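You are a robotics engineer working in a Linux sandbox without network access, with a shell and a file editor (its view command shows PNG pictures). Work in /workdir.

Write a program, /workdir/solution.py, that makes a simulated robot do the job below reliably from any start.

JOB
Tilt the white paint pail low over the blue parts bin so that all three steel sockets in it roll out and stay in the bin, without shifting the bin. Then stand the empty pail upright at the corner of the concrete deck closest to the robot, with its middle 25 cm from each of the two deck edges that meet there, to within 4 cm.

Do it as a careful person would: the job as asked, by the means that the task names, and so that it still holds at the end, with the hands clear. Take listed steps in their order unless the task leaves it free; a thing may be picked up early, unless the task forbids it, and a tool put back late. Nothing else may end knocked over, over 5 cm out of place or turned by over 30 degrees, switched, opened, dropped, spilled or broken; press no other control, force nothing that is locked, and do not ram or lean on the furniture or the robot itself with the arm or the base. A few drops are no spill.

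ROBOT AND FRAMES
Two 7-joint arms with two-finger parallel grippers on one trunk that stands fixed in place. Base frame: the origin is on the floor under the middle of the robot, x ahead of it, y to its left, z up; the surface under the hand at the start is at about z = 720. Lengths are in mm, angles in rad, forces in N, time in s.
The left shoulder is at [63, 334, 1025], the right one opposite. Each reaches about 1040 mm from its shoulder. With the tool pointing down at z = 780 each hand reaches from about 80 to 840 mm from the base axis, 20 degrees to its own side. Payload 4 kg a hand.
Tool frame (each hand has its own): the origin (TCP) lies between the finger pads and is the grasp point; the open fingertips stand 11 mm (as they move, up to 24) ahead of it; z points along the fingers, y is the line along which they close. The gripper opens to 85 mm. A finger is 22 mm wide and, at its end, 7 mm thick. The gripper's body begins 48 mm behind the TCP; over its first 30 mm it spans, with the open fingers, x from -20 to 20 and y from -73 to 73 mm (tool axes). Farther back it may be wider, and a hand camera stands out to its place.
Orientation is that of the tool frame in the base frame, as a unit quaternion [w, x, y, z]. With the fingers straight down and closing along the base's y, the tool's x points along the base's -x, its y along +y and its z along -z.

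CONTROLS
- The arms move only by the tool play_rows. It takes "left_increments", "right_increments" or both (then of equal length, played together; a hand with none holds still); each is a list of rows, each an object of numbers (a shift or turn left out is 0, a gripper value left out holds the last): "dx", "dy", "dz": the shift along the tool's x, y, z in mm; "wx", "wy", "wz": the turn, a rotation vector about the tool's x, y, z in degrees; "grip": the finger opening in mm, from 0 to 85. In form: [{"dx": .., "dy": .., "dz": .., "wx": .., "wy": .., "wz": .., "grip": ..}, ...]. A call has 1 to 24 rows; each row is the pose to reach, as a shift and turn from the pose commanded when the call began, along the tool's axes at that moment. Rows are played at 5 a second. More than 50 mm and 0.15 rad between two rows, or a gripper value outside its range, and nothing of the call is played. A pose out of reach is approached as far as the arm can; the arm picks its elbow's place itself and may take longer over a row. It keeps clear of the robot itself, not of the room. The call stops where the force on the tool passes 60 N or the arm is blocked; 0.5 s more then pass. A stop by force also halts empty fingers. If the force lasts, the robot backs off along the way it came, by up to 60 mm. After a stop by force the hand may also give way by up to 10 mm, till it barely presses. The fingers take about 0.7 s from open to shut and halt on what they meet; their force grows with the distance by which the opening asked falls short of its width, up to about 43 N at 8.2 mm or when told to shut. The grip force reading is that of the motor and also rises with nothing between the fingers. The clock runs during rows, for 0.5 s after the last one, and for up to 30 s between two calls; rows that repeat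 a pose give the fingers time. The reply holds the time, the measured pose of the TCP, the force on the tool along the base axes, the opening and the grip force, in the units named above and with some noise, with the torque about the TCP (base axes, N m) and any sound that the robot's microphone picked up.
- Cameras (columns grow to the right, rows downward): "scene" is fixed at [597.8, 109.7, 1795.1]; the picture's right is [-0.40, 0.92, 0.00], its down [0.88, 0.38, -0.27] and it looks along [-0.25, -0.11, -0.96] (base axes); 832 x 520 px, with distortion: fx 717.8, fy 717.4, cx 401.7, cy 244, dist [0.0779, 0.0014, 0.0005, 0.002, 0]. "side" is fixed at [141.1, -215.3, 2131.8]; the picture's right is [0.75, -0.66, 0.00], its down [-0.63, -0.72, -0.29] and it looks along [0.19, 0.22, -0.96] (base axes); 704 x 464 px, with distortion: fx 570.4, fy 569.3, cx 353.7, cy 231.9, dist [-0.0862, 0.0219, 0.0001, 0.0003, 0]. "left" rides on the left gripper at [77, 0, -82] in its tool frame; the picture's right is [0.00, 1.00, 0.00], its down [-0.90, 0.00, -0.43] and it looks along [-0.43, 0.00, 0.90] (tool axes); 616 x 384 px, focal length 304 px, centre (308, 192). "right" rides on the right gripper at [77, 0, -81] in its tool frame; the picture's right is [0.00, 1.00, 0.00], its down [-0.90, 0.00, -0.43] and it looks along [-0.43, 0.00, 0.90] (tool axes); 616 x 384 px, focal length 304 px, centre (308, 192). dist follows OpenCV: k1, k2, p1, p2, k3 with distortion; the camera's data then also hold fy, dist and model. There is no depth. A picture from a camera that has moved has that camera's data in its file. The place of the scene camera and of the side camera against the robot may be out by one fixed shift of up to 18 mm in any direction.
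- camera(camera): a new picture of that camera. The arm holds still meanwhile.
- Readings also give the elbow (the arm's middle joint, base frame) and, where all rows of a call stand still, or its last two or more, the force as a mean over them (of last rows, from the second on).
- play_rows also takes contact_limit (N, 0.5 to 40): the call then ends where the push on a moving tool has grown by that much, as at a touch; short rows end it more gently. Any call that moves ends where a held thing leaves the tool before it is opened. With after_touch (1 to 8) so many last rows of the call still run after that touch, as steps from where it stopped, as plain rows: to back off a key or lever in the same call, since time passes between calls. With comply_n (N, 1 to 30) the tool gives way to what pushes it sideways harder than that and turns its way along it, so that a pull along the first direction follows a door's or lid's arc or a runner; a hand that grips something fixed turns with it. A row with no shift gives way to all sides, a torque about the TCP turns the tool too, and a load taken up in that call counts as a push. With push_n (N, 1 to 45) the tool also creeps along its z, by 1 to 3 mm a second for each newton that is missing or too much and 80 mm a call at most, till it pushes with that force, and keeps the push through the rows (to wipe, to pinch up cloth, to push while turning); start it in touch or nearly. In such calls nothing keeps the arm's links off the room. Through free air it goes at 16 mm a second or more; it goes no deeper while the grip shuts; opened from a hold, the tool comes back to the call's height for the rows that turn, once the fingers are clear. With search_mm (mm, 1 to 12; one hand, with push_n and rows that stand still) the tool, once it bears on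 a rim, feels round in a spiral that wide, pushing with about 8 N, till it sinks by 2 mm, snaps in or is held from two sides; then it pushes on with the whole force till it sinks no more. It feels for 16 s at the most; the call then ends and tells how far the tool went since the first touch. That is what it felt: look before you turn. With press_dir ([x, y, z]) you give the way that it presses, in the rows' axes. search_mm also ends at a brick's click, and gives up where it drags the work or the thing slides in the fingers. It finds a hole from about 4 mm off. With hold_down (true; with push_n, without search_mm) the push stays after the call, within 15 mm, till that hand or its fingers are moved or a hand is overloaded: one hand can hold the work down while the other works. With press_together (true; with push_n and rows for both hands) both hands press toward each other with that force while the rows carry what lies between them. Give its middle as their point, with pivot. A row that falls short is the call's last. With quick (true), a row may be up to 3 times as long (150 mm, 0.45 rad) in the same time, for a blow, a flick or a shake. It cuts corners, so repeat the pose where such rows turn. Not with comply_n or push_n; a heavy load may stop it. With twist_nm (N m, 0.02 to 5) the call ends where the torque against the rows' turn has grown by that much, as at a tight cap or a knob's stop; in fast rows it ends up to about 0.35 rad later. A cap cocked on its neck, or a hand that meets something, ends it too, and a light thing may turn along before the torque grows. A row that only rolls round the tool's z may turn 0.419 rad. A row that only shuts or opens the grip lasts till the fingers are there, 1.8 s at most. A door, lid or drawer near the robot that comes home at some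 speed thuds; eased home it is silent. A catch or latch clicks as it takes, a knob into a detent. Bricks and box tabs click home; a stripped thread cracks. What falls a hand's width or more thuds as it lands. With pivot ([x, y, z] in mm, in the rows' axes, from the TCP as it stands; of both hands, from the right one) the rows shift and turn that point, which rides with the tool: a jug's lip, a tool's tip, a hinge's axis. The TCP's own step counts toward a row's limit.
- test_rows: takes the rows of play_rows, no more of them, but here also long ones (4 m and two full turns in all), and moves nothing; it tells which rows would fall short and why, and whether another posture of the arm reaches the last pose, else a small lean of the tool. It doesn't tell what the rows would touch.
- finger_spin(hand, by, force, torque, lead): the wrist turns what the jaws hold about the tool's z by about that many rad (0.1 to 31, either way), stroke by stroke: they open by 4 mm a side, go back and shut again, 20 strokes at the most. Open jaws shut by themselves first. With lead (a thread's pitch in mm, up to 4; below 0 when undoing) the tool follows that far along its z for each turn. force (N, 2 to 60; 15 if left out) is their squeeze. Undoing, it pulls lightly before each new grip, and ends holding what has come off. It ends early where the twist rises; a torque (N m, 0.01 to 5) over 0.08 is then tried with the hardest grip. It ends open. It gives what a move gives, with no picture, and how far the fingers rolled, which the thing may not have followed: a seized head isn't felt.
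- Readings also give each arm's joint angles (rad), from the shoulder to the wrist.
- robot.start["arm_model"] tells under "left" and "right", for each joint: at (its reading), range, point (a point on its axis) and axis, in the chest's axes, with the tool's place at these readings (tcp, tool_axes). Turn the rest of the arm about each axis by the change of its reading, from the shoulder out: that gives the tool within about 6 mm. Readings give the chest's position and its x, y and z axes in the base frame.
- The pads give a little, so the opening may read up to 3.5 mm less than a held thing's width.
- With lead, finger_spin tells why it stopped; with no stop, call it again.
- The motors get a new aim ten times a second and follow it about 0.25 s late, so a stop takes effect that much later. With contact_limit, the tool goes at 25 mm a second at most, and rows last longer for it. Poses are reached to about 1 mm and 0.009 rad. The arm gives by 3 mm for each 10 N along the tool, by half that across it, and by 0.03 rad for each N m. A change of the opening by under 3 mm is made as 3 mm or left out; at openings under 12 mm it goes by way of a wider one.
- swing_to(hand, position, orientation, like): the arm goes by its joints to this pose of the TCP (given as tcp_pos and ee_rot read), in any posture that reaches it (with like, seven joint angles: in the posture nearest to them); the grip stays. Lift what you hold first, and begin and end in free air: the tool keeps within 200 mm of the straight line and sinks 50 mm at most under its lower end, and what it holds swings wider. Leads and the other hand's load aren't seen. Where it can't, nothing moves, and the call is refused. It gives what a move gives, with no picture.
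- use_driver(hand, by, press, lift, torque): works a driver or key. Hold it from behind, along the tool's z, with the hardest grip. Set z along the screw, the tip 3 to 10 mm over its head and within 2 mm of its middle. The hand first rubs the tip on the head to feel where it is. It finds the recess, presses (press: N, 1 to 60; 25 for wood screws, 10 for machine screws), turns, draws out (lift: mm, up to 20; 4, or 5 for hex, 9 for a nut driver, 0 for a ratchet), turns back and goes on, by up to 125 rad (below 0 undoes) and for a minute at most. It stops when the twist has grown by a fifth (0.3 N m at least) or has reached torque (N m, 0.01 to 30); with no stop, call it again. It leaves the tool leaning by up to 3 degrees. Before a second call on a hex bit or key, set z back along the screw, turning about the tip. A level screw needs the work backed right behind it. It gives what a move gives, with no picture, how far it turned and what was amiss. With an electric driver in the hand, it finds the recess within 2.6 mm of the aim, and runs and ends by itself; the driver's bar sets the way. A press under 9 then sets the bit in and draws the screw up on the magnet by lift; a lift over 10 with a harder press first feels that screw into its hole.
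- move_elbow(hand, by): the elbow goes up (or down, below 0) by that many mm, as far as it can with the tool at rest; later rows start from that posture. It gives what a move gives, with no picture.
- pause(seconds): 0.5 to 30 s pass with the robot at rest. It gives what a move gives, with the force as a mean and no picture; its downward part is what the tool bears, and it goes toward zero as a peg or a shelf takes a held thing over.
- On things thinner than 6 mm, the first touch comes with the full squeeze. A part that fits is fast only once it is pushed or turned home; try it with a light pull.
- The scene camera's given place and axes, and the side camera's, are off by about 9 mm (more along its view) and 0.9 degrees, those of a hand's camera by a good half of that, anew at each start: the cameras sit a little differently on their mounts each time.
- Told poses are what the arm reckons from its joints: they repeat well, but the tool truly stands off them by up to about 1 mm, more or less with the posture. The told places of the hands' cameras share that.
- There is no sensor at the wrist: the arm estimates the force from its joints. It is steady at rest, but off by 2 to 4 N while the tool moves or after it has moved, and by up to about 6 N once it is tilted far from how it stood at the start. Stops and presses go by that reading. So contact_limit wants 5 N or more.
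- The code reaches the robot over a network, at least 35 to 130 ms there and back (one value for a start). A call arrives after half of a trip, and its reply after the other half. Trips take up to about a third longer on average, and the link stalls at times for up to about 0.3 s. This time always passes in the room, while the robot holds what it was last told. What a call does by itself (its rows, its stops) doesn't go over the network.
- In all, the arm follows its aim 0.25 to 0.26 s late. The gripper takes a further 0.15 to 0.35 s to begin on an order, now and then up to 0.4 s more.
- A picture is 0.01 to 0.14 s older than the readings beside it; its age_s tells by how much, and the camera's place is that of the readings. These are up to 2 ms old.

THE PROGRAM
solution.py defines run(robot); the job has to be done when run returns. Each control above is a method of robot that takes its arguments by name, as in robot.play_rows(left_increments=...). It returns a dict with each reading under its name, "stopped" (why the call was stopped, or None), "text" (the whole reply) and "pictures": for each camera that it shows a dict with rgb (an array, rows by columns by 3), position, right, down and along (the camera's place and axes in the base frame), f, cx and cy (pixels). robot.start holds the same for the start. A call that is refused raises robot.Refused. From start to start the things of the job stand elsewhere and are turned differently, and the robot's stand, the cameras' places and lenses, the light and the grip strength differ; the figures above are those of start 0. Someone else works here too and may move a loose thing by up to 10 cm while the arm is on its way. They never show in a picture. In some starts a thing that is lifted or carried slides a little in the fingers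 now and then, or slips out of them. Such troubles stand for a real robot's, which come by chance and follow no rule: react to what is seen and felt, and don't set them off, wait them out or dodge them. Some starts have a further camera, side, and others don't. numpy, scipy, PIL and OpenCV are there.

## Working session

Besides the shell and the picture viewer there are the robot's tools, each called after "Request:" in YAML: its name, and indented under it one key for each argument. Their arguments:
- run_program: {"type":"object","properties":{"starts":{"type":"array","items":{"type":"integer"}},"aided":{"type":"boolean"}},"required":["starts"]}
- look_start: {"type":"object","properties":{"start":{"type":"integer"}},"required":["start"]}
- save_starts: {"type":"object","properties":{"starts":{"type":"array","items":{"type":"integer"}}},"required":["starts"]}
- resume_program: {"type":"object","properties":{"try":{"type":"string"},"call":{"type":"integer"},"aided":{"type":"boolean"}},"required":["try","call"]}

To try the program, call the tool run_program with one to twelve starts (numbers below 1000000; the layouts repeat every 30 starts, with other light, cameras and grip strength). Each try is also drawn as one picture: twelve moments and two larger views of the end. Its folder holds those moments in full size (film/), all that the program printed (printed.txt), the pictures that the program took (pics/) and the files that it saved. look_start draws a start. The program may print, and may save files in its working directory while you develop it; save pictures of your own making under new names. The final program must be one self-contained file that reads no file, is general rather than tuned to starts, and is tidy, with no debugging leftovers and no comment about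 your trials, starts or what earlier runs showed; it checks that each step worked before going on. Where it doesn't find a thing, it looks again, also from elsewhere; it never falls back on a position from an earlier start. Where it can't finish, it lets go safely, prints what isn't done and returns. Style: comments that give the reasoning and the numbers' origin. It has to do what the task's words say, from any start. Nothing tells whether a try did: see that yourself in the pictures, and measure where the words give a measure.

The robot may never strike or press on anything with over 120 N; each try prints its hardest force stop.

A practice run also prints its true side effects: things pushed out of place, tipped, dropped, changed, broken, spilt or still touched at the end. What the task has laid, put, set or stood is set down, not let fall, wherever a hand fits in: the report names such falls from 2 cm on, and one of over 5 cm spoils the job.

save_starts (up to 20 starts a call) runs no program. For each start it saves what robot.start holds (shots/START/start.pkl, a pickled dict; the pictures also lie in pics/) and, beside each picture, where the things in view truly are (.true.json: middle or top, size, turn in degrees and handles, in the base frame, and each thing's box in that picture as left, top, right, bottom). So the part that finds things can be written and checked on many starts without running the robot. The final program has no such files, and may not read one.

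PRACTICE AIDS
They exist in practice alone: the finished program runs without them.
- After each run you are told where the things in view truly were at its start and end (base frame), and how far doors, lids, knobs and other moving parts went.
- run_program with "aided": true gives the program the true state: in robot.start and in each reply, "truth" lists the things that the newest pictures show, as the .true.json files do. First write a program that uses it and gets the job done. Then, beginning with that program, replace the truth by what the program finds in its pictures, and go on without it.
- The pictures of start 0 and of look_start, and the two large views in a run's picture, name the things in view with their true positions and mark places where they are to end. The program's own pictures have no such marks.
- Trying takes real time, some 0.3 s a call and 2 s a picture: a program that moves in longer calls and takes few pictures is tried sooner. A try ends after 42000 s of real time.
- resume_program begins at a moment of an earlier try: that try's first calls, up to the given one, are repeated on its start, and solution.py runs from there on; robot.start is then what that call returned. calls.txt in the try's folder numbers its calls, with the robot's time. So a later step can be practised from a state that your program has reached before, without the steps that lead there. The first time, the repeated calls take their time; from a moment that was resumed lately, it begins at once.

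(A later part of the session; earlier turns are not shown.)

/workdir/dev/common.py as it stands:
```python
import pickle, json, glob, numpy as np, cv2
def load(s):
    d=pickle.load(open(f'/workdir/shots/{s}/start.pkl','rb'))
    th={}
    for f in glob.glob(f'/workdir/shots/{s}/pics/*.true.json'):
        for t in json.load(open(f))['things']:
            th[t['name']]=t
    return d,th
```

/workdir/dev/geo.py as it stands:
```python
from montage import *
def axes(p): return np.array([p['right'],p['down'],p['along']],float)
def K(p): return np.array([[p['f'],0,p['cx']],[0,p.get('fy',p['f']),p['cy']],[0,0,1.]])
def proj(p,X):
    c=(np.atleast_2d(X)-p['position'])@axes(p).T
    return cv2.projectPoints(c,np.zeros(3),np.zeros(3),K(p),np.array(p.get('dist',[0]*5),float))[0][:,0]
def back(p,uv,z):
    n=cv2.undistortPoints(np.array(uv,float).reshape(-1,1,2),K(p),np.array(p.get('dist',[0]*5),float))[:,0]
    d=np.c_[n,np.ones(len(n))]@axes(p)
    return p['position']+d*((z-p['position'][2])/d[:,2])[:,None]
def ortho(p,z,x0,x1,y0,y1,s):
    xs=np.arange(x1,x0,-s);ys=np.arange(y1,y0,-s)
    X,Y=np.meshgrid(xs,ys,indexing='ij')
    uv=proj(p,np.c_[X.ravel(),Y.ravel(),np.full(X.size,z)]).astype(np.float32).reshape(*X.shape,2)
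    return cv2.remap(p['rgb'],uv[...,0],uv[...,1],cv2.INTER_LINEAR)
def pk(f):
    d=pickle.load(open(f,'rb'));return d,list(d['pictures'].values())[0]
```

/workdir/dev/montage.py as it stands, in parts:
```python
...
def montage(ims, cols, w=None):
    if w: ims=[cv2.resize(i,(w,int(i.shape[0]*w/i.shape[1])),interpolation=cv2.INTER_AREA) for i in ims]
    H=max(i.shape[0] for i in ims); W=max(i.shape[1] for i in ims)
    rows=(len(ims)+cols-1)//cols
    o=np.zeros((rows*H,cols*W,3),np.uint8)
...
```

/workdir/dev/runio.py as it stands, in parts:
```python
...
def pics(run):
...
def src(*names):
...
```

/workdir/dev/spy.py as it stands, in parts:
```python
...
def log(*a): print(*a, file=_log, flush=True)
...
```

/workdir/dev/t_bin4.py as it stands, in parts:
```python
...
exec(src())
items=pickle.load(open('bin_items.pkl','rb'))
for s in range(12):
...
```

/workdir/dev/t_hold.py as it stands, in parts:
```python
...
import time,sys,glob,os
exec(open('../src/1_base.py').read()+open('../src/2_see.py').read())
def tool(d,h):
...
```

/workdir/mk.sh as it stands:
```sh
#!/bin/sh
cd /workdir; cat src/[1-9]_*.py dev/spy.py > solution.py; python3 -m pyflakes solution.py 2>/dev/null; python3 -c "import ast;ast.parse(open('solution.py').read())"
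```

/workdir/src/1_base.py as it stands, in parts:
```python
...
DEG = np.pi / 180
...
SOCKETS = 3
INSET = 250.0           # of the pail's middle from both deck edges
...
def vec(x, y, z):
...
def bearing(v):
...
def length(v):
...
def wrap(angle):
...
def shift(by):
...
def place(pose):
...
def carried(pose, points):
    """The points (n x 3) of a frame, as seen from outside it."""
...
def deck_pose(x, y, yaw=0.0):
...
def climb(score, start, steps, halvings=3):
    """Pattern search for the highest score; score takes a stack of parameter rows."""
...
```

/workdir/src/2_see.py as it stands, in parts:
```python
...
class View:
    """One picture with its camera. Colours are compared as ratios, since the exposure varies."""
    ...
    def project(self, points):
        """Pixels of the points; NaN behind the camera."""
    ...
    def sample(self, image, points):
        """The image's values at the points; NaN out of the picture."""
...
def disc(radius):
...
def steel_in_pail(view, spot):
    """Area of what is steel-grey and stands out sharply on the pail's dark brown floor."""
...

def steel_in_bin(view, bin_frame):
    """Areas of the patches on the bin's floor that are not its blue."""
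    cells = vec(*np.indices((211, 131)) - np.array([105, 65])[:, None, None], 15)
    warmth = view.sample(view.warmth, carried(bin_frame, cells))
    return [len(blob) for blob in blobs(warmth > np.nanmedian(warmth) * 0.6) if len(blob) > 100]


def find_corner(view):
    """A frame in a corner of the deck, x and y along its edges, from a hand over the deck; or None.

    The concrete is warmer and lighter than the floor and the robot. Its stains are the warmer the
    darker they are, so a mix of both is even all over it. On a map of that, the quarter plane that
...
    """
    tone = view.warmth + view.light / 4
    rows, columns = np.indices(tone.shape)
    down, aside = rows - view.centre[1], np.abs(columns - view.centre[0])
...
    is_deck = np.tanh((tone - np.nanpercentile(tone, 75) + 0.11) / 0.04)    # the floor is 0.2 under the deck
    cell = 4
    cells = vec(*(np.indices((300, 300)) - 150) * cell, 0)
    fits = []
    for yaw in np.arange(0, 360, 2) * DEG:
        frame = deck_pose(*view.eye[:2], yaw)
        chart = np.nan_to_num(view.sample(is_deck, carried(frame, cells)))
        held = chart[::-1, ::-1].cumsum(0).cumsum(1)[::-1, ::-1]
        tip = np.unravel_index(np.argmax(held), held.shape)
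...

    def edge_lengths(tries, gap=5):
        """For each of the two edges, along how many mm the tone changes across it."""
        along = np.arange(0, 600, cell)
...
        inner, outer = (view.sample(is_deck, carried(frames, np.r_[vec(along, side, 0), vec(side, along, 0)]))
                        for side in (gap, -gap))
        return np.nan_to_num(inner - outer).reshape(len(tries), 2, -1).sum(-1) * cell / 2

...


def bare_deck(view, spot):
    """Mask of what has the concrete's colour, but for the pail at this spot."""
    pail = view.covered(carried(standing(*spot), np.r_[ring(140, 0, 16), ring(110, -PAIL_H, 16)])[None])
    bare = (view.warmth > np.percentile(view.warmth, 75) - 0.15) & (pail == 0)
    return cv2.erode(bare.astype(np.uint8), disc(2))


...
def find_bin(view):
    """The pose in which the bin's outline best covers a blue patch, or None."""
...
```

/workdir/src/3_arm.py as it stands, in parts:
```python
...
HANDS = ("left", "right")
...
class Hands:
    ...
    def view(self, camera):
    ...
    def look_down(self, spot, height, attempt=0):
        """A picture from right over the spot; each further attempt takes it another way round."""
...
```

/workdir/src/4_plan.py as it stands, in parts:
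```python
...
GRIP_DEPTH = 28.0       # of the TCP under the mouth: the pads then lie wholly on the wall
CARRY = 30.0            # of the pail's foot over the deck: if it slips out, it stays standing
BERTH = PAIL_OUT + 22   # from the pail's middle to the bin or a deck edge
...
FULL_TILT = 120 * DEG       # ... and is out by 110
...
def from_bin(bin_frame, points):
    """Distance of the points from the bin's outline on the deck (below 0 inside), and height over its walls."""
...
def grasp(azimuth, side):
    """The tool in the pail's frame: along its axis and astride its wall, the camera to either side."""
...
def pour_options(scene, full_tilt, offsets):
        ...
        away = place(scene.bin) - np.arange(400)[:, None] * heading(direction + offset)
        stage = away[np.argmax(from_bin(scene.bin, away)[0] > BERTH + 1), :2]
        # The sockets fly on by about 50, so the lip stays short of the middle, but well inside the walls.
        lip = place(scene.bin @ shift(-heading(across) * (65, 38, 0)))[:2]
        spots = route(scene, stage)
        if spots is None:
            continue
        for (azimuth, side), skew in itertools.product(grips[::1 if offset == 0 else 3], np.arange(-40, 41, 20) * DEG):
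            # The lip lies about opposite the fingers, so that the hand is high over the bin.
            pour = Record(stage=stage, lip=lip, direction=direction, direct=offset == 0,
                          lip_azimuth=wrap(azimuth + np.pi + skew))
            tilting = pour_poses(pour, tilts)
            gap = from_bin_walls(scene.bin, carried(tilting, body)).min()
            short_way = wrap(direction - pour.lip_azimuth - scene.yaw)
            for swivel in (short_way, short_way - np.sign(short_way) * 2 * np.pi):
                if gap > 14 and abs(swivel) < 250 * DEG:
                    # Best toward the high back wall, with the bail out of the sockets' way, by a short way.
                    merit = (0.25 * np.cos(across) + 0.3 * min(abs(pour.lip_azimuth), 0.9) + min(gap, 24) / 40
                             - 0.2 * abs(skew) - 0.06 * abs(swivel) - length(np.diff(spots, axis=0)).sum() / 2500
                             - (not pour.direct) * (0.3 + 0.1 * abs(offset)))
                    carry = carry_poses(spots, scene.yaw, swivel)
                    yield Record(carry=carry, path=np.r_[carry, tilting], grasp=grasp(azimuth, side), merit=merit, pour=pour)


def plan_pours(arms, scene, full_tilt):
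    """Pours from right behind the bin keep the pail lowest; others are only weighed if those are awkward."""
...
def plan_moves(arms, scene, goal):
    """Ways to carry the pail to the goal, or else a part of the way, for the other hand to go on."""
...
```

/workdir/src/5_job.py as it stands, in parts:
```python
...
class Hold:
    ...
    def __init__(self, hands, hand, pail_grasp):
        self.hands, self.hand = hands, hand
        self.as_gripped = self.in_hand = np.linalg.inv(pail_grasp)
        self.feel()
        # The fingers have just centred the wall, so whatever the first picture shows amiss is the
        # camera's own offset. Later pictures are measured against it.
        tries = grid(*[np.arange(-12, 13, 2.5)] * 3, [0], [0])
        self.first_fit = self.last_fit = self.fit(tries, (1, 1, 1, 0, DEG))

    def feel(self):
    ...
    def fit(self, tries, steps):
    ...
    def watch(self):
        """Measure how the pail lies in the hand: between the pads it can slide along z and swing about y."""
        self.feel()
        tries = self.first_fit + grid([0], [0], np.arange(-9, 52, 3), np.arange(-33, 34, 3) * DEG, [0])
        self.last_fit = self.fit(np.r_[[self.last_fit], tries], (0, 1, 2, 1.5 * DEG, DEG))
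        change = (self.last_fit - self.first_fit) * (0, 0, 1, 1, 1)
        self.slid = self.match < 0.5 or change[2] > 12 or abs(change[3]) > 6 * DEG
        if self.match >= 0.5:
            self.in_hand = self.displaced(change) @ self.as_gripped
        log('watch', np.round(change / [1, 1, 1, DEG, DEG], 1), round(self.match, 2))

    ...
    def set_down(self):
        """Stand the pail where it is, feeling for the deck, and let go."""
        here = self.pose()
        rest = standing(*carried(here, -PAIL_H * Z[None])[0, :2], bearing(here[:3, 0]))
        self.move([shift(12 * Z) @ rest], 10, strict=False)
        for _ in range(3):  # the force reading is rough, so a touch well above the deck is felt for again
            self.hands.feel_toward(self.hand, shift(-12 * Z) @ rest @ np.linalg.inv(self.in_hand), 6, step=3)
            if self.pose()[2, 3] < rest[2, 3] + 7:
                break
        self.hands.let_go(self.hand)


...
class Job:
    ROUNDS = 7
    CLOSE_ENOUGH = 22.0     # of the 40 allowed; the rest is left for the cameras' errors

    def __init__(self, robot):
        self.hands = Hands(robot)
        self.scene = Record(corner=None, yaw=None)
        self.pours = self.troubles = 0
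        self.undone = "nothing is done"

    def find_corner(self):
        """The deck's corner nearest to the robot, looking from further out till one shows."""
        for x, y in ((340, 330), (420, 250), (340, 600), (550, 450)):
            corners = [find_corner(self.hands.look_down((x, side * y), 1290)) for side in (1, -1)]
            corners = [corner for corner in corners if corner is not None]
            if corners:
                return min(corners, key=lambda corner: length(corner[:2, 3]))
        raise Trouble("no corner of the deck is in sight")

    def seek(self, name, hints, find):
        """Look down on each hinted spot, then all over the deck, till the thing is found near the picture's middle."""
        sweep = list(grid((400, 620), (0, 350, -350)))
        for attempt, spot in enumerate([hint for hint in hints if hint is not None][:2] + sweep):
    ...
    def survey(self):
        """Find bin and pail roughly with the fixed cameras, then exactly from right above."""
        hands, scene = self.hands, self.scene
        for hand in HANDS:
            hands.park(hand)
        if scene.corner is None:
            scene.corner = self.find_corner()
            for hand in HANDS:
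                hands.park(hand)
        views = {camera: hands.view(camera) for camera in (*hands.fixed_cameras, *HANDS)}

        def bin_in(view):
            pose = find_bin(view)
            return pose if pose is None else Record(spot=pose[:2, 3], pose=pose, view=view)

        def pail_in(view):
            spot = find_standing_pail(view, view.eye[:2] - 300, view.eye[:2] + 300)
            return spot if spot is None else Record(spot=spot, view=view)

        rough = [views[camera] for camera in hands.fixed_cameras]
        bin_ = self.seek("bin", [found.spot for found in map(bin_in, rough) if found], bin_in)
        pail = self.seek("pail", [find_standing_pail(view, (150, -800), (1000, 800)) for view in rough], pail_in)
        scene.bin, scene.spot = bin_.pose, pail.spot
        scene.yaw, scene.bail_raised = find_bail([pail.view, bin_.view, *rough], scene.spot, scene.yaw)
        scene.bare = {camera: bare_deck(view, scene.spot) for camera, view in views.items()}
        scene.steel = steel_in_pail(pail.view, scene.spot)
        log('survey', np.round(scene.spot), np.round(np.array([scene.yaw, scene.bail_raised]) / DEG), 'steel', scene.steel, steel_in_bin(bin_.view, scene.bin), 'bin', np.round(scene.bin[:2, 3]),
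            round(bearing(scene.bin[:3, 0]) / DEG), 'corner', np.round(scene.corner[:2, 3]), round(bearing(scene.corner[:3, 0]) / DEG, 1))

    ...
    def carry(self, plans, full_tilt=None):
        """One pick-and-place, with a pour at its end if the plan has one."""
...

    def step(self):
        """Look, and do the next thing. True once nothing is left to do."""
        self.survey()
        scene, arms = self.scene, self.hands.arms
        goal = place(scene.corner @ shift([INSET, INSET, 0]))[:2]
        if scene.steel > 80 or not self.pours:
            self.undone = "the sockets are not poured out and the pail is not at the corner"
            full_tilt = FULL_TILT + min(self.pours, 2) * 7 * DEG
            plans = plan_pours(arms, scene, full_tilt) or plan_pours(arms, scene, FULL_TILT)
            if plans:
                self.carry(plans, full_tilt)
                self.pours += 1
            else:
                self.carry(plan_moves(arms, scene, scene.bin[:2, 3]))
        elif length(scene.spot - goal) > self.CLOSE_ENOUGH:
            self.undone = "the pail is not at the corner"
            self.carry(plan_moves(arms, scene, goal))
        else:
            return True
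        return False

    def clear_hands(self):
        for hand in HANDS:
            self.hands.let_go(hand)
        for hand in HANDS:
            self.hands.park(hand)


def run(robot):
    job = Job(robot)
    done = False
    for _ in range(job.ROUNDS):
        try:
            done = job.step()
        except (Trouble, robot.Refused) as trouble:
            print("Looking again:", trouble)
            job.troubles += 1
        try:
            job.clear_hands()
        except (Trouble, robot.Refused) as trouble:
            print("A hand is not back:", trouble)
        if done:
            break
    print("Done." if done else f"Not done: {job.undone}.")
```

View /workdir/dev/m.png

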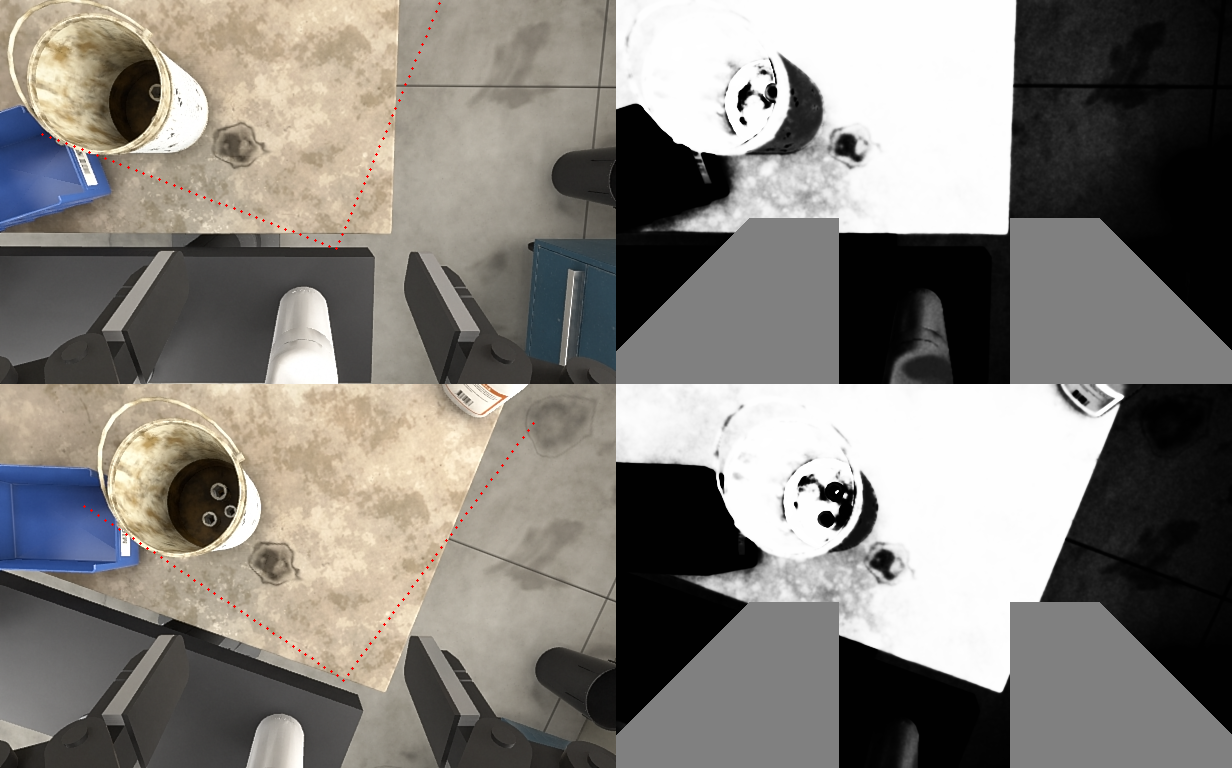

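```bash
cd /workdir/dev; python3 - <<'E'
s=open('../src/2_see.py').read()
a=s.index('def find_corner');b=s.index('def bare_deck(')
s=s[:a]+'''def find_corner(view):
    """A frame in a corner of the deck, x and y along its edges, from a hand over the deck; or None.

    The concrete is warmer and lighter than the floor and the robot. Its stains are the warmer the
    darker they are, so a mix of both is even all over it. On a map of that, the quarter plane that
    holds the most deck and the least else is sought for each direction of its edges; the one with
    the longest edges wins.
    """
    tone = view.warmth + view.light / 4
    rows, columns = np.indices(tone.shape)
    down, aside = rows - view.centre[1], np.abs(columns - view.centre[0])
    fingers = (aside > 85) & (down > 25) & (down > aside - 150)
    tone[fingers | (cv2.dilate(view.blue.astype(np.uint8), disc(4)) > 0)] = np.nan     # these hide the deck
    is_deck = np.tanh((tone - np.nanpercentile(tone, 75) + 0.11) / 0.04)    # the floor is 0.2 under the deck
    cell = 4
    cells = vec(*(np.indices((300, 300)) - 150) * cell, 0)
    fits = []
    for yaw in np.arange(0, 360, 2) * DEG:
        frame = deck_pose(*view.eye[:2], yaw)
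        chart = np.nan_to_num(view.sample(is_deck, carried(frame, cells)))
        held = chart[::-1, ::-1].cumsum(0).cumsum(1)[::-1, ::-1]
        tip = np.unravel_index(np.argmax(held), held.shape)
        fits.append((*place(frame @ shift(cells[tip]))[:2], yaw))

    def edge_lengths(tries, gap=5):
        """For each of the two edges, along how many mm the tone changes across it."""
        along = np.arange(0, 600, cell)
        frames = deck_pose(*np.transpose(tries))
        inner, outer = (view.sample(is_deck, carried(frames, np.r_[vec(along, side, 0), vec(side, along, 0)]))
                        for side in (gap, -gap))
        return np.nan_to_num(inner - outer).reshape(len(tries), 2, -1).sum(-1) * cell / 2

    first = fits[np.argmax(edge_lengths(fits, 12).clip(0).prod(-1))]
    best, _ = climb(lambda tries: edge_lengths(tries).sum(-1), first, (4, 4, DEG))
    return deck_pose(*best) if edge_lengths([best], 8).min() > 120 else None


'''+s[b:]
open('../src/2_see.py','w').write(s)
E
cat > t_c4.py <<'E'
from runio import *
exec(src())
def t(name,p,true):
    v=View(p);f=find_corner(v)
    print(name,v.eye.round(),None if f is None else ((f[:2,3]-true).round(),round(bearing(f[:3,0])/DEG,1)))
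for s in range(12):
    P,T=pickle.load(open(f'../runs/007_start{s}/survey.pkl','rb'))
    true=np.array(T['paint pail']['centre'][:2])+(-230,-420)
    for k,x in enumerate(P):
        if x[1]['position'][2]>1250 and x[1]['position'][2]<1330: t(f'7_{s} {k}',x[1],true)
for run in ('011_start0','011_start1','011_start3','011_start4','011_start6','011_start29'):
    P=pics(run)
    tt=[x[3] for x in P if 'paint pail' in x[3]][0]; true=np.array(tt['paint pail']['centre'][:2])+(-230,-420)
    for k,x in enumerate(P[:6]):
        if x[0]=='scene':break
        t(f'{run} {k}',x[1],true)
E
python3 t_c4.py
```

```text
Traceback (most recent call last):
  File "/workdir/dev/t_c4.py", line 10, in <module>
    if x[1]['position'][2]>1250 and x[1]['position'][2]<1330: t(f'7_{s} {k}',x[1],true)
       ~^^^
TypeError: 'int' object is not subscriptable
```

```bash
cd /workdir/dev; cat t_c.py | head -20; python3 -c "
import pickle
P,T=pickle.load(open('../runs/007_start0/survey.pkl','rb'));print({k:(type(v),len(v),v[0] if isinstance(v,tuple) else list(v)[:3]) for k,v in P.items()})"
```

```text
from geo import *
exec(''.join(open(f'../src/{n}.py').read() for n in ('1_base','2_see')))
ims=[]
for s in (0,4,8,11):
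    pics,T=pickle.load(open(f'../runs/007_start{s}/survey.pkl','rb'))
    v=View(pics[3][1])
    for f in (v.warmth,v.warmth+.25*(v.light-np.median(v.light))):
        ims.append(cv2.applyColorMap(((f+.15)*400).clip(0,255).astype(np.uint8),cv2.COLORMAP_JET))
    print([ (round(float(np.median(v.warmth[r])),2),round(float(np.median(v.light[r])),2)) for r in (np.s_[20:120,420:580],np.s_[270:300,570:610],np.s_[200:260,10:60])])
cv2.imwrite('m.png',montage(ims,4,460))
{0: (<class 'tuple'>, 2, 'scene'), 1: (<class 'tuple'>, 2, 'left'), 2: (<class 'tuple'>, 2, 'right'), 3: (<class 'tuple'>, 2, 'right'), 4: (<class 'tuple'>, 2, 'left')}
```

```bash
cd /workdir/dev; sed -i 's/for k,x in enumerate(P):$/for k,x in P.items():/; s/if x\[1\]\[.position.\]\[2\]>1250 and x\[1\]\[.position.\]\[2\]<1330:/if k>=3:/' t_c4.py; python3 t_c4.py
```

```text
7_0 3 [ 435.  -92. 1195.] (array([11.,  8.]), np.float64(0.0))
7_0 4 [ 509.  176. 1194.] None
7_1 3 [ 442.  -86. 1195.] (array([0., 3.]), np.float64(0.4))
7_1 4 [ 319.  154. 1194.] None
7_2 3 [ 417.  -67. 1195.] (array([-5., -1.]), np.float64(-0.8))
7_2 4 [ 649.  196. 1194.] None
7_3 3 [ 491.  -76. 1196.] (array([5., 3.]), np.float64(0.0))
7_3 4 [ 463.  370. 1194.] None
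7_4 3 [ 418. -119. 1194.] (array([4., 5.]), np.float64(-0.2))
7_4 4 [ 432.  309. 1195.] None
7_5 3 [ 434.  -23. 1195.] (array([-4.,  8.]), np.float64(-0.8))
7_5 4 [ 468.  489. 1195.] None
7_6 3 [ 472.  -91. 1195.] (array([-10.,  14.]), np.float64(-0.7))
7_6 4 [ 354.  360. 1194.] None
7_7 3 [ 416.  -94. 1195.] (array([2., 2.]), np.float64(-0.1))
7_7 4 [ 338.  360. 1195.] None
7_8 3 [ 441.  -32. 1195.] (array([-7.,  8.]), np.float64(-1.0))
7_8 4 [ 563.  383. 1195.] None
7_9 3 [ 439.  -71. 1195.] (array([ 3., 21.]), np.float64(0.0))
7_9 4 [ 451.  429. 1194.] None
7_10 3 [ 427.  -82. 1195.] (array([-2.,  7.]), np.float64(-0.9))
7_10 4 [ 649.  189. 1195.] None
7_11 3 [ 442.  -40. 1194.] (array([17.,  9.]), np.float64(-0.0))
7_11 4 [ 389.  465. 1194.] None
011_start0 0 [ 339.  330. 1290.] None
011_start0 1 [ 339. -330. 1290.] (array([13., -3.]), np.float64(0.1))
011_start1 0 [ 340.  329. 1290.] None
011_start1 1 [ 340. -330. 1290.] (array([-3., 10.]), np.float64(-0.9))
011_start1 2 [ 419.  249. 1290.] None
011_start1 3 [ 420. -250. 1290.] (array([-2., 10.]), np.float64(-0.5))
011_start1 4 [ 340.  599. 1290.] None
011_start1 5 [ 340. -601. 1290.] (array([  4., -36.]), np.float64(-0.0))
011_start3 0 [ 340.  330. 1290.] None
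011_start3 1 [ 340. -329. 1290.] (array([-0., -1.]), np.float64(0.0))
011_start4 0 [ 339.  329. 1290.] None
011_start4 1 [ 340. -331. 1290.] (array([7., 2.]), np.float64(-0.5))
011_start6 0 [ 340.  330. 1290.] None
011_start6 1 [ 339. -329. 1290.] (array([-6.,  9.]), np.float64(-0.6))
011_start29 0 [ 340.  331. 1290.] None
011_start29 1 [ 340. -329. 1290.] (array([-3., -4.]), np.float64(-0.6))
```

```bash
cd /workdir/dev; cat > t_sk.py <<'E'
from runio import *
exec(src())
import re
for run in sys.argv[1:]:
    P=pics(run);L=open(f'../runs/{run}/log.txt').read().split('\n');out=[];cur=None
    for i,l in enumerate(L):
        if l.startswith(' pic'): k=int(l.split()[0][3:])
        if l.startswith('hover'): hand=l.split()[1];cur=[];out.append(cur)
        if 'heard' in l and cur is not None: cur.append(l.split('heard:')[1].strip())
        if l.startswith('watch'):
            r=P[k][2];R=Rotation.from_quat(np.roll(r[hand+'_ee_rot'],-1)).as_matrix()
            w=np.array(re.findall(r'-?\d+\.\d*',l.split(']')[0]),float)
            if R[2,2]>0: cur.append(f"sk{np.arcsin(R[2,0])/DEG:.0f} sw{w[3]:.0f} w{r[hand+'_gripper_width']}")
    print(run);[print('   ',c) for c in out if c]
E
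python3 t_sk.py 011_start{0,1,3,4,6,29}
```

```text
011_start0
    ['sk-0 sw-0 w3.7', 'sk0 sw-1 w3.7', 'sk-0 sw-1 w3.7', 'thud, thud', 'sk-0 sw-1 w3.7', 'sk-0 sw-1 w3.7']
011_start1
    ['sk40 sw-2 w3.1', 'sk40 sw-2 w3.1', 'thud, thud, thud', 'sk39 sw-2 w2.7', 'sk38 sw-2 w2.7', 'sk32 sw-2 w2.7']
011_start3
    ['sk39 sw-3 w3.1', 'sk40 sw-6 w3.1']
    ['sk19 sw-5 w3.1', 'sk20 sw-10 w3.1']
    ['sk19 sw-5 w3.1', 'sk20 sw-11 w3.1']
    ['sk20 sw-4 w3.1', 'sk19 sw-8 w3.1']
    ['sk20 sw-1 w3.1', 'sk20 sw-1 w3.1', 'thud', 'sk20 sw-8 w2.7']
    ['sk20 sw-1 w3.1', 'sk20 sw-1 w3.1', 'sk20 sw-8 w2.7']
011_start4
    ['sk20 sw-1 w4.0', 'sk20 sw-1 w4.0', 'thud, thud, thud', 'sk20 sw-1 w3.5', 'sk19 sw-8 w2.9']
    ['sk19 sw-5 w2.9', 'sk20 sw-4 w2.9', 'sk19 sw-12 w2.9']
    ['sk20 sw-0 w5.3', 'sk20 sw-3 w4.8', 'sk19 sw-3 w4.8', 'sk19 sw-7 w2.9']
    ['sk20 sw-0 w5.3', 'sk20 sw-0 w5.3', 'sk20 sw-3 w5.3', 'sk19 sw-2 w5.3', 'sk16 sw-2 w5.3']
011_start6
    ['sk-0 sw-1 w2.9', 'sk-0 sw-0 w2.9', 'thud, thud, thud', 'sk0 sw0 w2.9', 'sk0 sw13 w2.9']
    ['sk-0 sw0 w2.9', 'sk0 sw-0 w2.9', 'sk0 sw-0 w2.9', 'sk-0 sw-0 w2.9', 'sk0 sw-0 w2.9']
011_start29
    ['sk20 sw-0 w2.8', 'sk20 sw0 w2.8', 'sk20 sw0 w2.8', 'thud, thud', 'sk20 sw0 w2.8', 'sk17 sw0 w2.8']
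```

```bash
cd /workdir/dev; cat > t_sb.py <<'E'
from runio import *
exec(src())
items=pickle.load(open('bin_items.pkl','rb'))
ims=[];seen={}
for run,k,p,tb in items:
    seen[run]=seen.get(run,0)+1
    if seen[run]==2 and run!='011_start4' or run<'011': continue
    v=View(p);f=find_bin(v)
    cells = vec(*np.indices((261, 181)) - np.array([130, 90])[:, None, None], 15)
    px=v.project(carried(f,cells)).astype(np.float32)
    im=cv2.remap(p['rgb'][:,:,::-1].copy(),px,None,cv2.INTER_CUBIC)
    cv2.putText(im,run[9:]+str(steel_in_bin(v,f)),(2,14),0,.4,(0,255,255),1)
    ims.append(im)
cv2.imwrite('m.png',montage(ims,7,240))
E
python3 t_sb.py
```

```text
(no output)
```

View /workdir/dev/m.png

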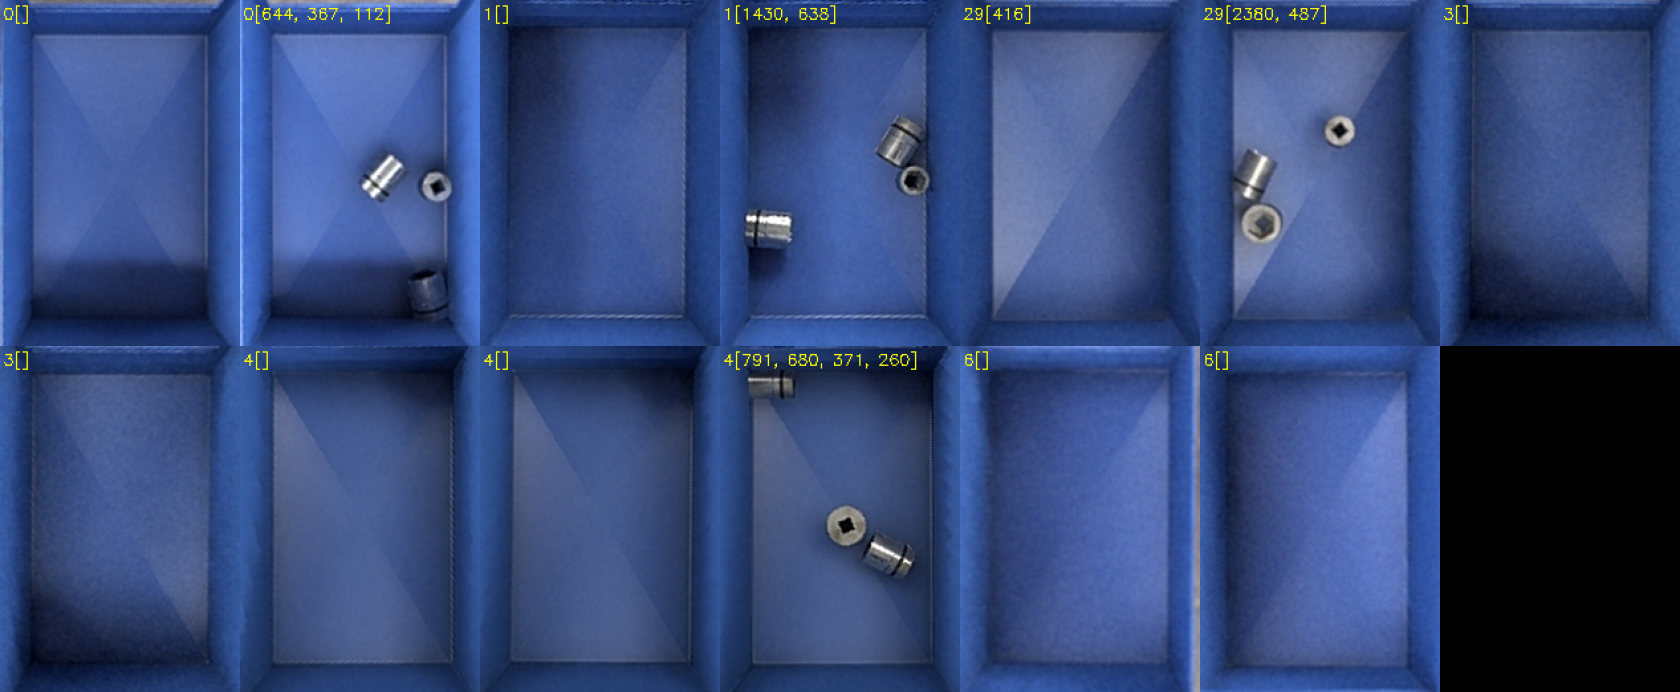

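```bash
cd /workdir/dev; python3 - <<'E'
s=open('../src/2_see.py').read()
a=s.index('def steel_in_bin');b=s.index('def find_corner(')
s=s[:a]+'''def sockets_in_bin(view, bin_frame):
    """How many solid patches on the bin's floor are less blue than the floor round them."""
    cells = vec(*np.indices((221, 137)) - np.array([110, 68])[:, None, None], 15)
    warmth = np.nan_to_num(view.sample(view.warmth, carried(bin_frame, cells)))
    grey = (cv2.morphologyEx(warmth, cv2.MORPH_TOPHAT, disc(22)) > 0.25).astype(np.uint8)
    depth = cv2.distanceTransform(np.pad(cv2.morphologyEx(grey, cv2.MORPH_CLOSE, disc(3)), 1), cv2.DIST_L2, 5)
    count = 0
    while depth.max() > 7:      # a socket is 22 to 30 thick and up to 35 long
        cv2.circle(depth, cv2.minMaxLoc(depth)[3], 21, 0, -1)
        count += 1
    return count


'''+s[b:]
open('../src/2_see.py','w').write(s)
E
cat > t_sb.py <<'E'
from runio import *
exec(src())
ims=[]
for run in sys.argv[1:]:
    o=[]
    for k,(c,p,r,t) in enumerate(pics(run)):
        if c in HANDS and 'parts bin' in t and length(np.array(p['position'][:2])-t['parts bin']['centre'][:2])<60 and p['along'][2]<-.95 and 1150<p['position'][2]<1250:
            v=View(p);f=find_bin(v)
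            n=sum(1 for name,x in t.items() if 'socket' in name and from_bin(f,np.array([x['centre']]))[0][0]<0)
            o.append(f'{sockets_in_bin(v,f)}/{n}')
    print(run,*o)
E
python3 t_sb.py 011_start{0,1,3,4,6,29} 010_start0 009_start0 008_start{0,2}
```

```text
011_start0 0/0 3/3 3/3
011_start1 0/0 3/3 3/3
011_start3 1/0 1/0 1/0 1/0 1/0 1/0 2/1
011_start4 1/0 1/0 4/3 4/3 4/3 4/3 4/3
011_start6 1/0 0/0 4/3 4/3 3/3 3/3 4/3
011_start29 1/0 5/3 5/3Traceback (most recent call last):
  File "/workdir/dev/t_sb.py", line 6, in <module>
    for k,(c,p,r,t) in enumerate(pics(run)):
                                 ~~~~^^^^^
  File "/workdir/dev/runio.py", line 4, in pics
    P=pickle.load(open(f'/workdir/runs/{run}/pics.pkl','rb'))
                  ~~~~^^^^^^^^^^^^^^^^^^^^^^^^^^^^^^^^^^^^^^
FileNotFoundError: [Errno 2] No such file or directory: '/workdir/runs/010_start0/pics.pkl'
```

```bash
cd /workdir/dev; cat > t_sb2.py <<'E'
from runio import *
exec(src())
items=pickle.load(open('bin_items.pkl','rb'))
ims=[];seen={};i2=[]
for run,k,p,tb in items:
    seen[run]=seen.get(run,0)+1
    if seen[run]!=3 or run<'011': continue
    v=View(p);f=find_bin(v)
    cells = vec(*np.indices((221, 137)) - np.array([110, 68])[:, None, None], 15)
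    w=np.nan_to_num(v.sample(v.warmth,carried(f,cells)))
    g=w-cv2.medianBlur(((w+2)*100).clip(0,255).astype(np.uint8),71)/100.+2
    for x,L in ((cv2.morphologyEx(w, cv2.MORPH_TOPHAT, disc(22)),ims),(g/-np.median(w),i2)):
        L.append(cv2.applyColorMap((x*255).clip(0,255).astype(np.uint8),cv2.COLORMAP_JET))
    print(run,np.median(w))
cv2.imwrite('m.png',montage(ims+i2,6,180))
E
python3 t_sb2.py
```

```text
011_start0 -0.75626945
011_start1 -0.81511176
011_start29 -0.5898352
011_start3 -0.70685273
011_start4 -0.6183426
011_start6 -0.72979003
```

View /workdir/dev/m.png

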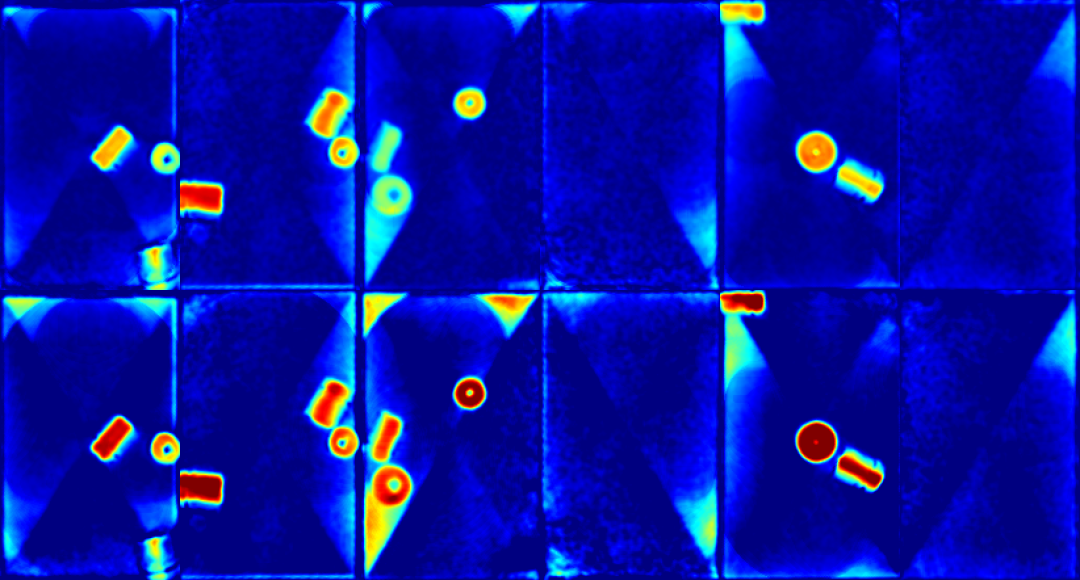

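```bash
cd /workdir/dev; cat > t_sb2.py <<'E'
from runio import *
exec(src())
items=pickle.load(open('bin_items.pkl','rb'))
ims=[];seen={};i2=[]
for run,k,p,tb in items:
    seen[run]=seen.get(run,0)+1
    if seen[run]!=3 or run<'011': continue
    v=View(p);f=find_bin(v)
    cells = vec(*np.indices((221, 137)) - np.array([110, 68])[:, None, None], 15)
    w=np.nan_to_num(v.sample(v.warmth,carried(f,cells)));l=np.nan_to_num(v.sample(v.light,carried(f,cells)))
    g=cv2.morphologyEx(l, cv2.MORPH_GRADIENT, disc(3))
    t=cv2.morphologyEx(g, cv2.MORPH_CLOSE, disc(5))
    for x,L in ((t,ims),(np.minimum(t,cv2.morphologyEx(w, cv2.MORPH_TOPHAT, disc(22))*1.5),i2)):
        L.append(cv2.applyColorMap((x*255).clip(0,255).astype(np.uint8),cv2.COLORMAP_JET))
cv2.imwrite('m.png',montage(ims+i2,6,180))
E
python3 t_sb2.py
```

```text
(no output)
```

View /workdir/dev/m.png

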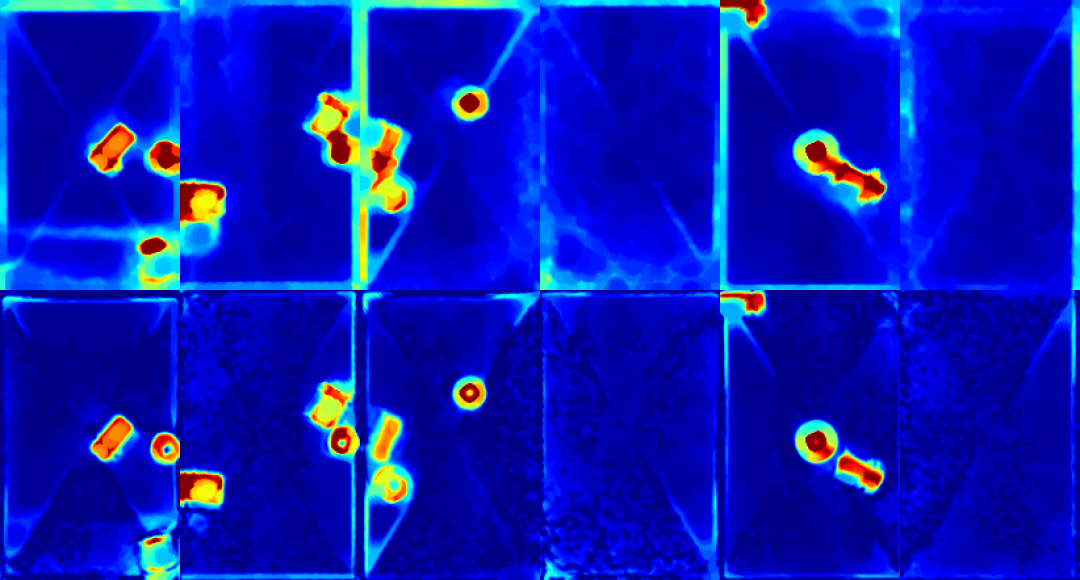

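```bash
cd /workdir/dev; python3 - <<'E'
s=open('../src/2_see.py').read()
a=s.index('def sockets_in_bin');b=s.index('def find_corner(')
s=s[:a]+'''def sockets_in_bin(view, bin_frame):
    """How many solid patches on the bin's floor are greyer than it and, unlike its sheen, full of edges."""
    cells = vec(*np.indices((221, 137)) - np.array([110, 68])[:, None, None], 15)
    warmth, light = (np.nan_to_num(view.sample(image, carried(bin_frame, cells))) for image in (view.warmth, view.light))
    edges = cv2.morphologyEx(cv2.morphologyEx(light, cv2.MORPH_GRADIENT, disc(3)), cv2.MORPH_CLOSE, disc(5))
    steel = ((cv2.morphologyEx(warmth, cv2.MORPH_TOPHAT, disc(22)) > 0.22) & (edges > 0.3)).astype(np.uint8)
    depth = cv2.distanceTransform(np.pad(cv2.morphologyEx(steel, cv2.MORPH_CLOSE, disc(3)), 1), cv2.DIST_L2, 5)
    count = 0
    while depth.max() > 6.5:    # a socket is 22 to 30 thick and up to 35 long
        cv2.circle(depth, cv2.minMaxLoc(depth)[3], 22, 0, -1)
        count += 1
    return count


'''+s[b:]
open('../src/2_see.py','w').write(s)

s=open('../src/4_plan.py').read()
s=s.replace("CARRY = 30.0            # of the pail's foot over the deck: if it slips out, it stays standing",
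"CARRY = 26.0            # of the pail's foot over the deck: if it slides, it lands before it leaves the pads")
s=s.replace("""            # The lip lies about opposite the fingers, so that the hand is high over the bin.
""","""            # With the lip opposite the fingers, the hand is high over the bin, and the pail's weight
            # bears flat on the pads instead of twisting it between them.
""")
s=s.replace("- 0.2 * abs(skew) -","- 1.2 * abs(skew) -").replace("0.3 * min(abs(pour.lip_azimuth), 0.9)","0.2 * min(abs(pour.lip_azimuth), 0.9)")
open('../src/4_plan.py','w').write(s)

s=open('../src/5_job.py').read()
s=s.replace("""        self.first_fit = self.last_fit = self.fit(tries, (1, 1, 1, 0, DEG))
""","""        self.first_fit = self.fit(tries, (1, 1, 1, 0, DEG))
""")
s=s.replace("""        self.last_fit = self.fit(np.r_[[self.last_fit], tries], (0, 1, 2, 1.5 * DEG, DEG))
        change = (self.last_fit - self.first_fit) * (0, 0, 1, 1, 1)
        self.slid = self.match < 0.5 or change[2] > 12 or abs(change[3]) > 6 * DEG
""","""        change = (self.fit(tries, (0, 1, 2, 1.5 * DEG, DEG)) - self.first_fit) * (0, 0, 1, 1, 1)
        # The fingers reach 52 down the wall. Small slides are made up for; after 20 a new grip is safer.
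        self.slid = self.match < 0.5 or change[2] > 20 or abs(change[3]) > 14 * DEG
""").replace("np.arange(-9, 52, 3), np.arange(-33","np.arange(-15, 52, 3), np.arange(-33")
s=s.replace("shift(-12 * Z) @ rest @","shift(-24 * Z) @ rest @")
s=s.replace("""    ROUNDS = 7
    CLOSE_ENOUGH = 22.0     # of the 40 allowed; the rest is left for the cameras' errors
""","""    ROUNDS = 20
""")
s=s.replace("""        self.pours = self.troubles = 0
""","""        self.pours = self.troubles = 0
        self.delivered = False
""")
s=s.replace("""            if corners:
                return min(corners, key=lambda corner: length(corner[:2, 3]))
""","""            if corners:
                # From beyond an edge the slab's side passes for its top, so measure again from just inside.
                rough = min(corners, key=lambda corner: length(corner[:2, 3]))
                corner = find_corner(self.hands.look_down(place(rough @ shift([130, 130, 0]))[:2], 1220))
                if corner is not None and length(place(corner - rough)) < 70:
                    return corner
""")
s=s.replace("""        scene.steel = steel_in_pail(pail.view, scene.spot)
""","""        scene.pail_empty = steel_in_pail(pail.view, scene.spot) < 80     # one socket shows 250 or more
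        scene.sockets = sockets_in_bin(bin_.view, scene.bin)
""").replace("'steel', scene.steel, steel_in_bin(bin_.view, scene.bin),","'steel', steel_in_pail(pail.view, scene.spot), scene.sockets,")
a=s.index("    def step(self):");b=s.index("    def clear_hands")
s=s[:a]+'''    def step(self):
        """Look, and do the next thing. True once nothing more can be done."""
        self.survey()
        scene, arms = self.scene, self.hands.arms
        goal = place(scene.corner @ shift([INSET, INSET, 0]))[:2]
        # Of the 40 allowed, the corner's place may take 12. A pail just set there is known better
        # from the arm than from the camera, which is off by up to 8 and need only confirm it.
        at_corner = length(scene.spot - goal) < (26 if self.delivered else 15)
        self.delivered = False
        self.undone = [what for what, done in (("the pail is not empty", scene.pail_empty),
                                               (f"only {scene.sockets} sockets show in the bin", scene.sockets >= SOCKETS),
                                               ("the pail is not at the corner", at_corner)) if not done]
        if not scene.pail_empty or not (scene.sockets or self.pours):
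            full_tilt = FULL_TILT + min(self.pours, 2) * 7 * DEG
            plans = plan_pours(arms, scene, full_tilt) or plan_pours(arms, scene, full_tilt := FULL_TILT)
            if plans:
                self.carry(plans, full_tilt)
                self.pours += 1
            else:
                self.carry(plan_moves(arms, scene, scene.bin[:2, 3]))
        elif not at_corner:
            self.carry(plan_moves(arms, scene, goal))
            self.delivered = True
        else:
            return True
        return False

'''+s[b:]
s=s.replace('self.undone = "nothing is done"','self.undone = ["nothing could be begun"]')
s=s.replace('''    print("Done." if done else f"Not done: {job.undone}.")''','''    print(f"Not done: {'; '.join(job.undone)}." if job.undone else "Done.")''')
open('../src/5_job.py','w').write(s)
E
python3 t_sb.py 011_start{0,1,3,4,6,29}; cat t_plan.py; cd ..; ./mk.sh
```

```text
011_start0 0/0 2/3 3/3
011_start1 0/0 3/3 3/3
011_start3 0/0 0/0 0/0 0/0 0/0 0/0 1/1
011_start4 0/0 0/0 3/3 3/3 3/3 3/3 3/3
011_start6 0/0 0/0 3/3 4/3 3/3 3/3 3/3
011_start29 0/0 3/3 4/3
from common import *
import time,sys
exec(''.join(open(f'../src/{n}.py').read() for n in ('1_base','2_see','3_arm','4_plan')))
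rng=np.random.default_rng(int(sys.argv[1]))
for s in range(int(sys.argv[1]),30,2):
  d,t=load(s);arms={h:Arm(d,h) for h in HANDS}
  P=np.array(t['paint pail']['centre'][:2]);B=t['parts bin'];o=f"{s} {B['centre'][:2]}"
  for k in range(5):
    while 1:
        dp=heading(rng.uniform(0,7))[:2]*100;db=np.zeros(2);dy=0
        if k==0:dp=dp*0
        if k>2:dp,db=db,dp
        if k==2:dy=rng.uniform(-3,3)
        sc=Record(spot=P+dp,yaw=48.8*DEG+dy,bail_raised=BAIL_REST,bin=deck_pose(*(B['centre'][:2]+db),(B['yaw']+90)*DEG),corner=deck_pose(*(P-(230,420))))
        if from_bin(sc.bin,vec(*sc.spot,DECK)[None])[0][0]>88 and sc.bin[0,3]>P[0]-140:break
    t0=time.time();pl=plan_pours(arms,sc,FULL_TILT);t1=time.time()
    if not pl:o+=f' | NONE {np.round(sc.spot)} {np.round(sc.bin[:2,3])}';continue
    p=pl[0];wr=place(p.path[-1]@p.grasp@shift(-WRIST*Z))
    sc.spot=p.pour.stage;sc.yaw=p.pour.direction-p.pour.lip_azimuth;mv=plan_moves(arms,sc,P+(20,-170))
    o+=f" | {p.hand[0]}{p.rating:.1f}{'' if p.pour.direct else '*'}{' %.0fs'%(t1-t0) if t1-t0>3 else ''}{' W'+str(np.round(wr[:2]-P+(430,-80))) if wr[1]-P[1]-80>660 and wr[0]-P[0]+430>520 else ''}{'' if mv else ' NOMOVE'}"
  print(o,flush=True)
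```

```bash
cd /workdir/dev; python3 - <<'E'
s=open('../src/5_job.py').read()
s=s.replace("""        scene.sockets = sockets_in_bin(bin_.view, scene.bin)
""","""        scene.sockets = sockets_in_bin(bin_.view, scene.bin)
        for attempt in (2, 4):      # a socket in the shade of a wall may only show from elsewhere
            if scene.pail_empty and scene.sockets < SOCKETS:
                again = bin_in(hands.look_down(bin_.spot, 1195, attempt))
                scene.sockets = max(scene.sockets, sockets_in_bin(again.view, again.pose) if again else 0)
""")
open('../src/5_job.py','w').write(s)
s=open('t_plan.py').read()
s=s.replace("for k in range(5):","for k in range(int(sys.argv[2])):").replace("{p.rating:.1f}","{p.rating:.1f} sk{wrap(p.pour.lip_azimuth-bearing(p.grasp[:3,3])-np.pi)/DEG:.0f} a{wrap(p.pour.direction-bearing(sc.bin[:3,0]))/DEG:.0f}")
open('t_plan.py','w').write(s)
E
(python3 t_plan.py 0 1 > a.txt & python3 t_plan.py 1 1 > b.txt; wait); paste a.txt b.txt; cd ..; ./mk.sh
```

```text
0 [506.0, 179.0] | l2.2 sk0 a75	1 [311.0, 159.0] | l1.6 sk0 a120
2 [688.0, 204.0] | l1.7 sk0 a75* 4s	3 [456.0, 364.0] | l2.0 sk0 a75
4 [434.0, 303.0] | l1.6 sk0 a-120	5 [462.0, 497.0] | l2.1 sk0 a-60
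6 [358.0, 358.0] | l1.9 sk0 a-30	7 [341.0, 361.0] | l1.6 sk0 a120
8 [554.0, 388.0] | l2.0 sk0 a15	9 [464.0, 426.0] | l2.1 sk0 a75
10 [658.0, 171.0] | r1.6 sk0 a-75* 4s	11 [404.0, 450.0] | l1.9 sk0 a-75
12 [416.0, 437.0] | l1.4 sk0 a-135	13 [495.0, 369.0] | l1.9 sk0 a75
14 [379.0, 326.0] | l2.0 sk0 a-60	15 [399.0, 383.0] | l1.8 sk0 a-105
16 [560.0, 335.0] | l1.5 sk0 a-180	17 [566.0, 122.0] | l1.6 sk0 a120
18 [375.0, 336.0] | l1.9 sk0 a0	19 [427.0, 91.0] | l2.1 sk0 a-90
20 [391.0, 311.0] | l2.0 sk0 a105	21 [346.0, 229.0] | l1.6 sk0 a-15*
22 [536.0, 437.0] | l1.8 sk0 a105	23 [653.0, 152.0] | l1.3 sk40 a-75
24 [520.0, 175.0] | l2.1 sk0 a0	25 [342.0, 218.0] | l1.9 sk0 a15
26 [560.0, 477.0] | l1.9 sk0 a120	27 [517.0, 215.0] | l2.2 sk0 a-15
28 [365.0, 385.0] | l1.6 sk0 a-105	29 [705.0, 212.0] | l1.3 sk0 a-75* 4s
```

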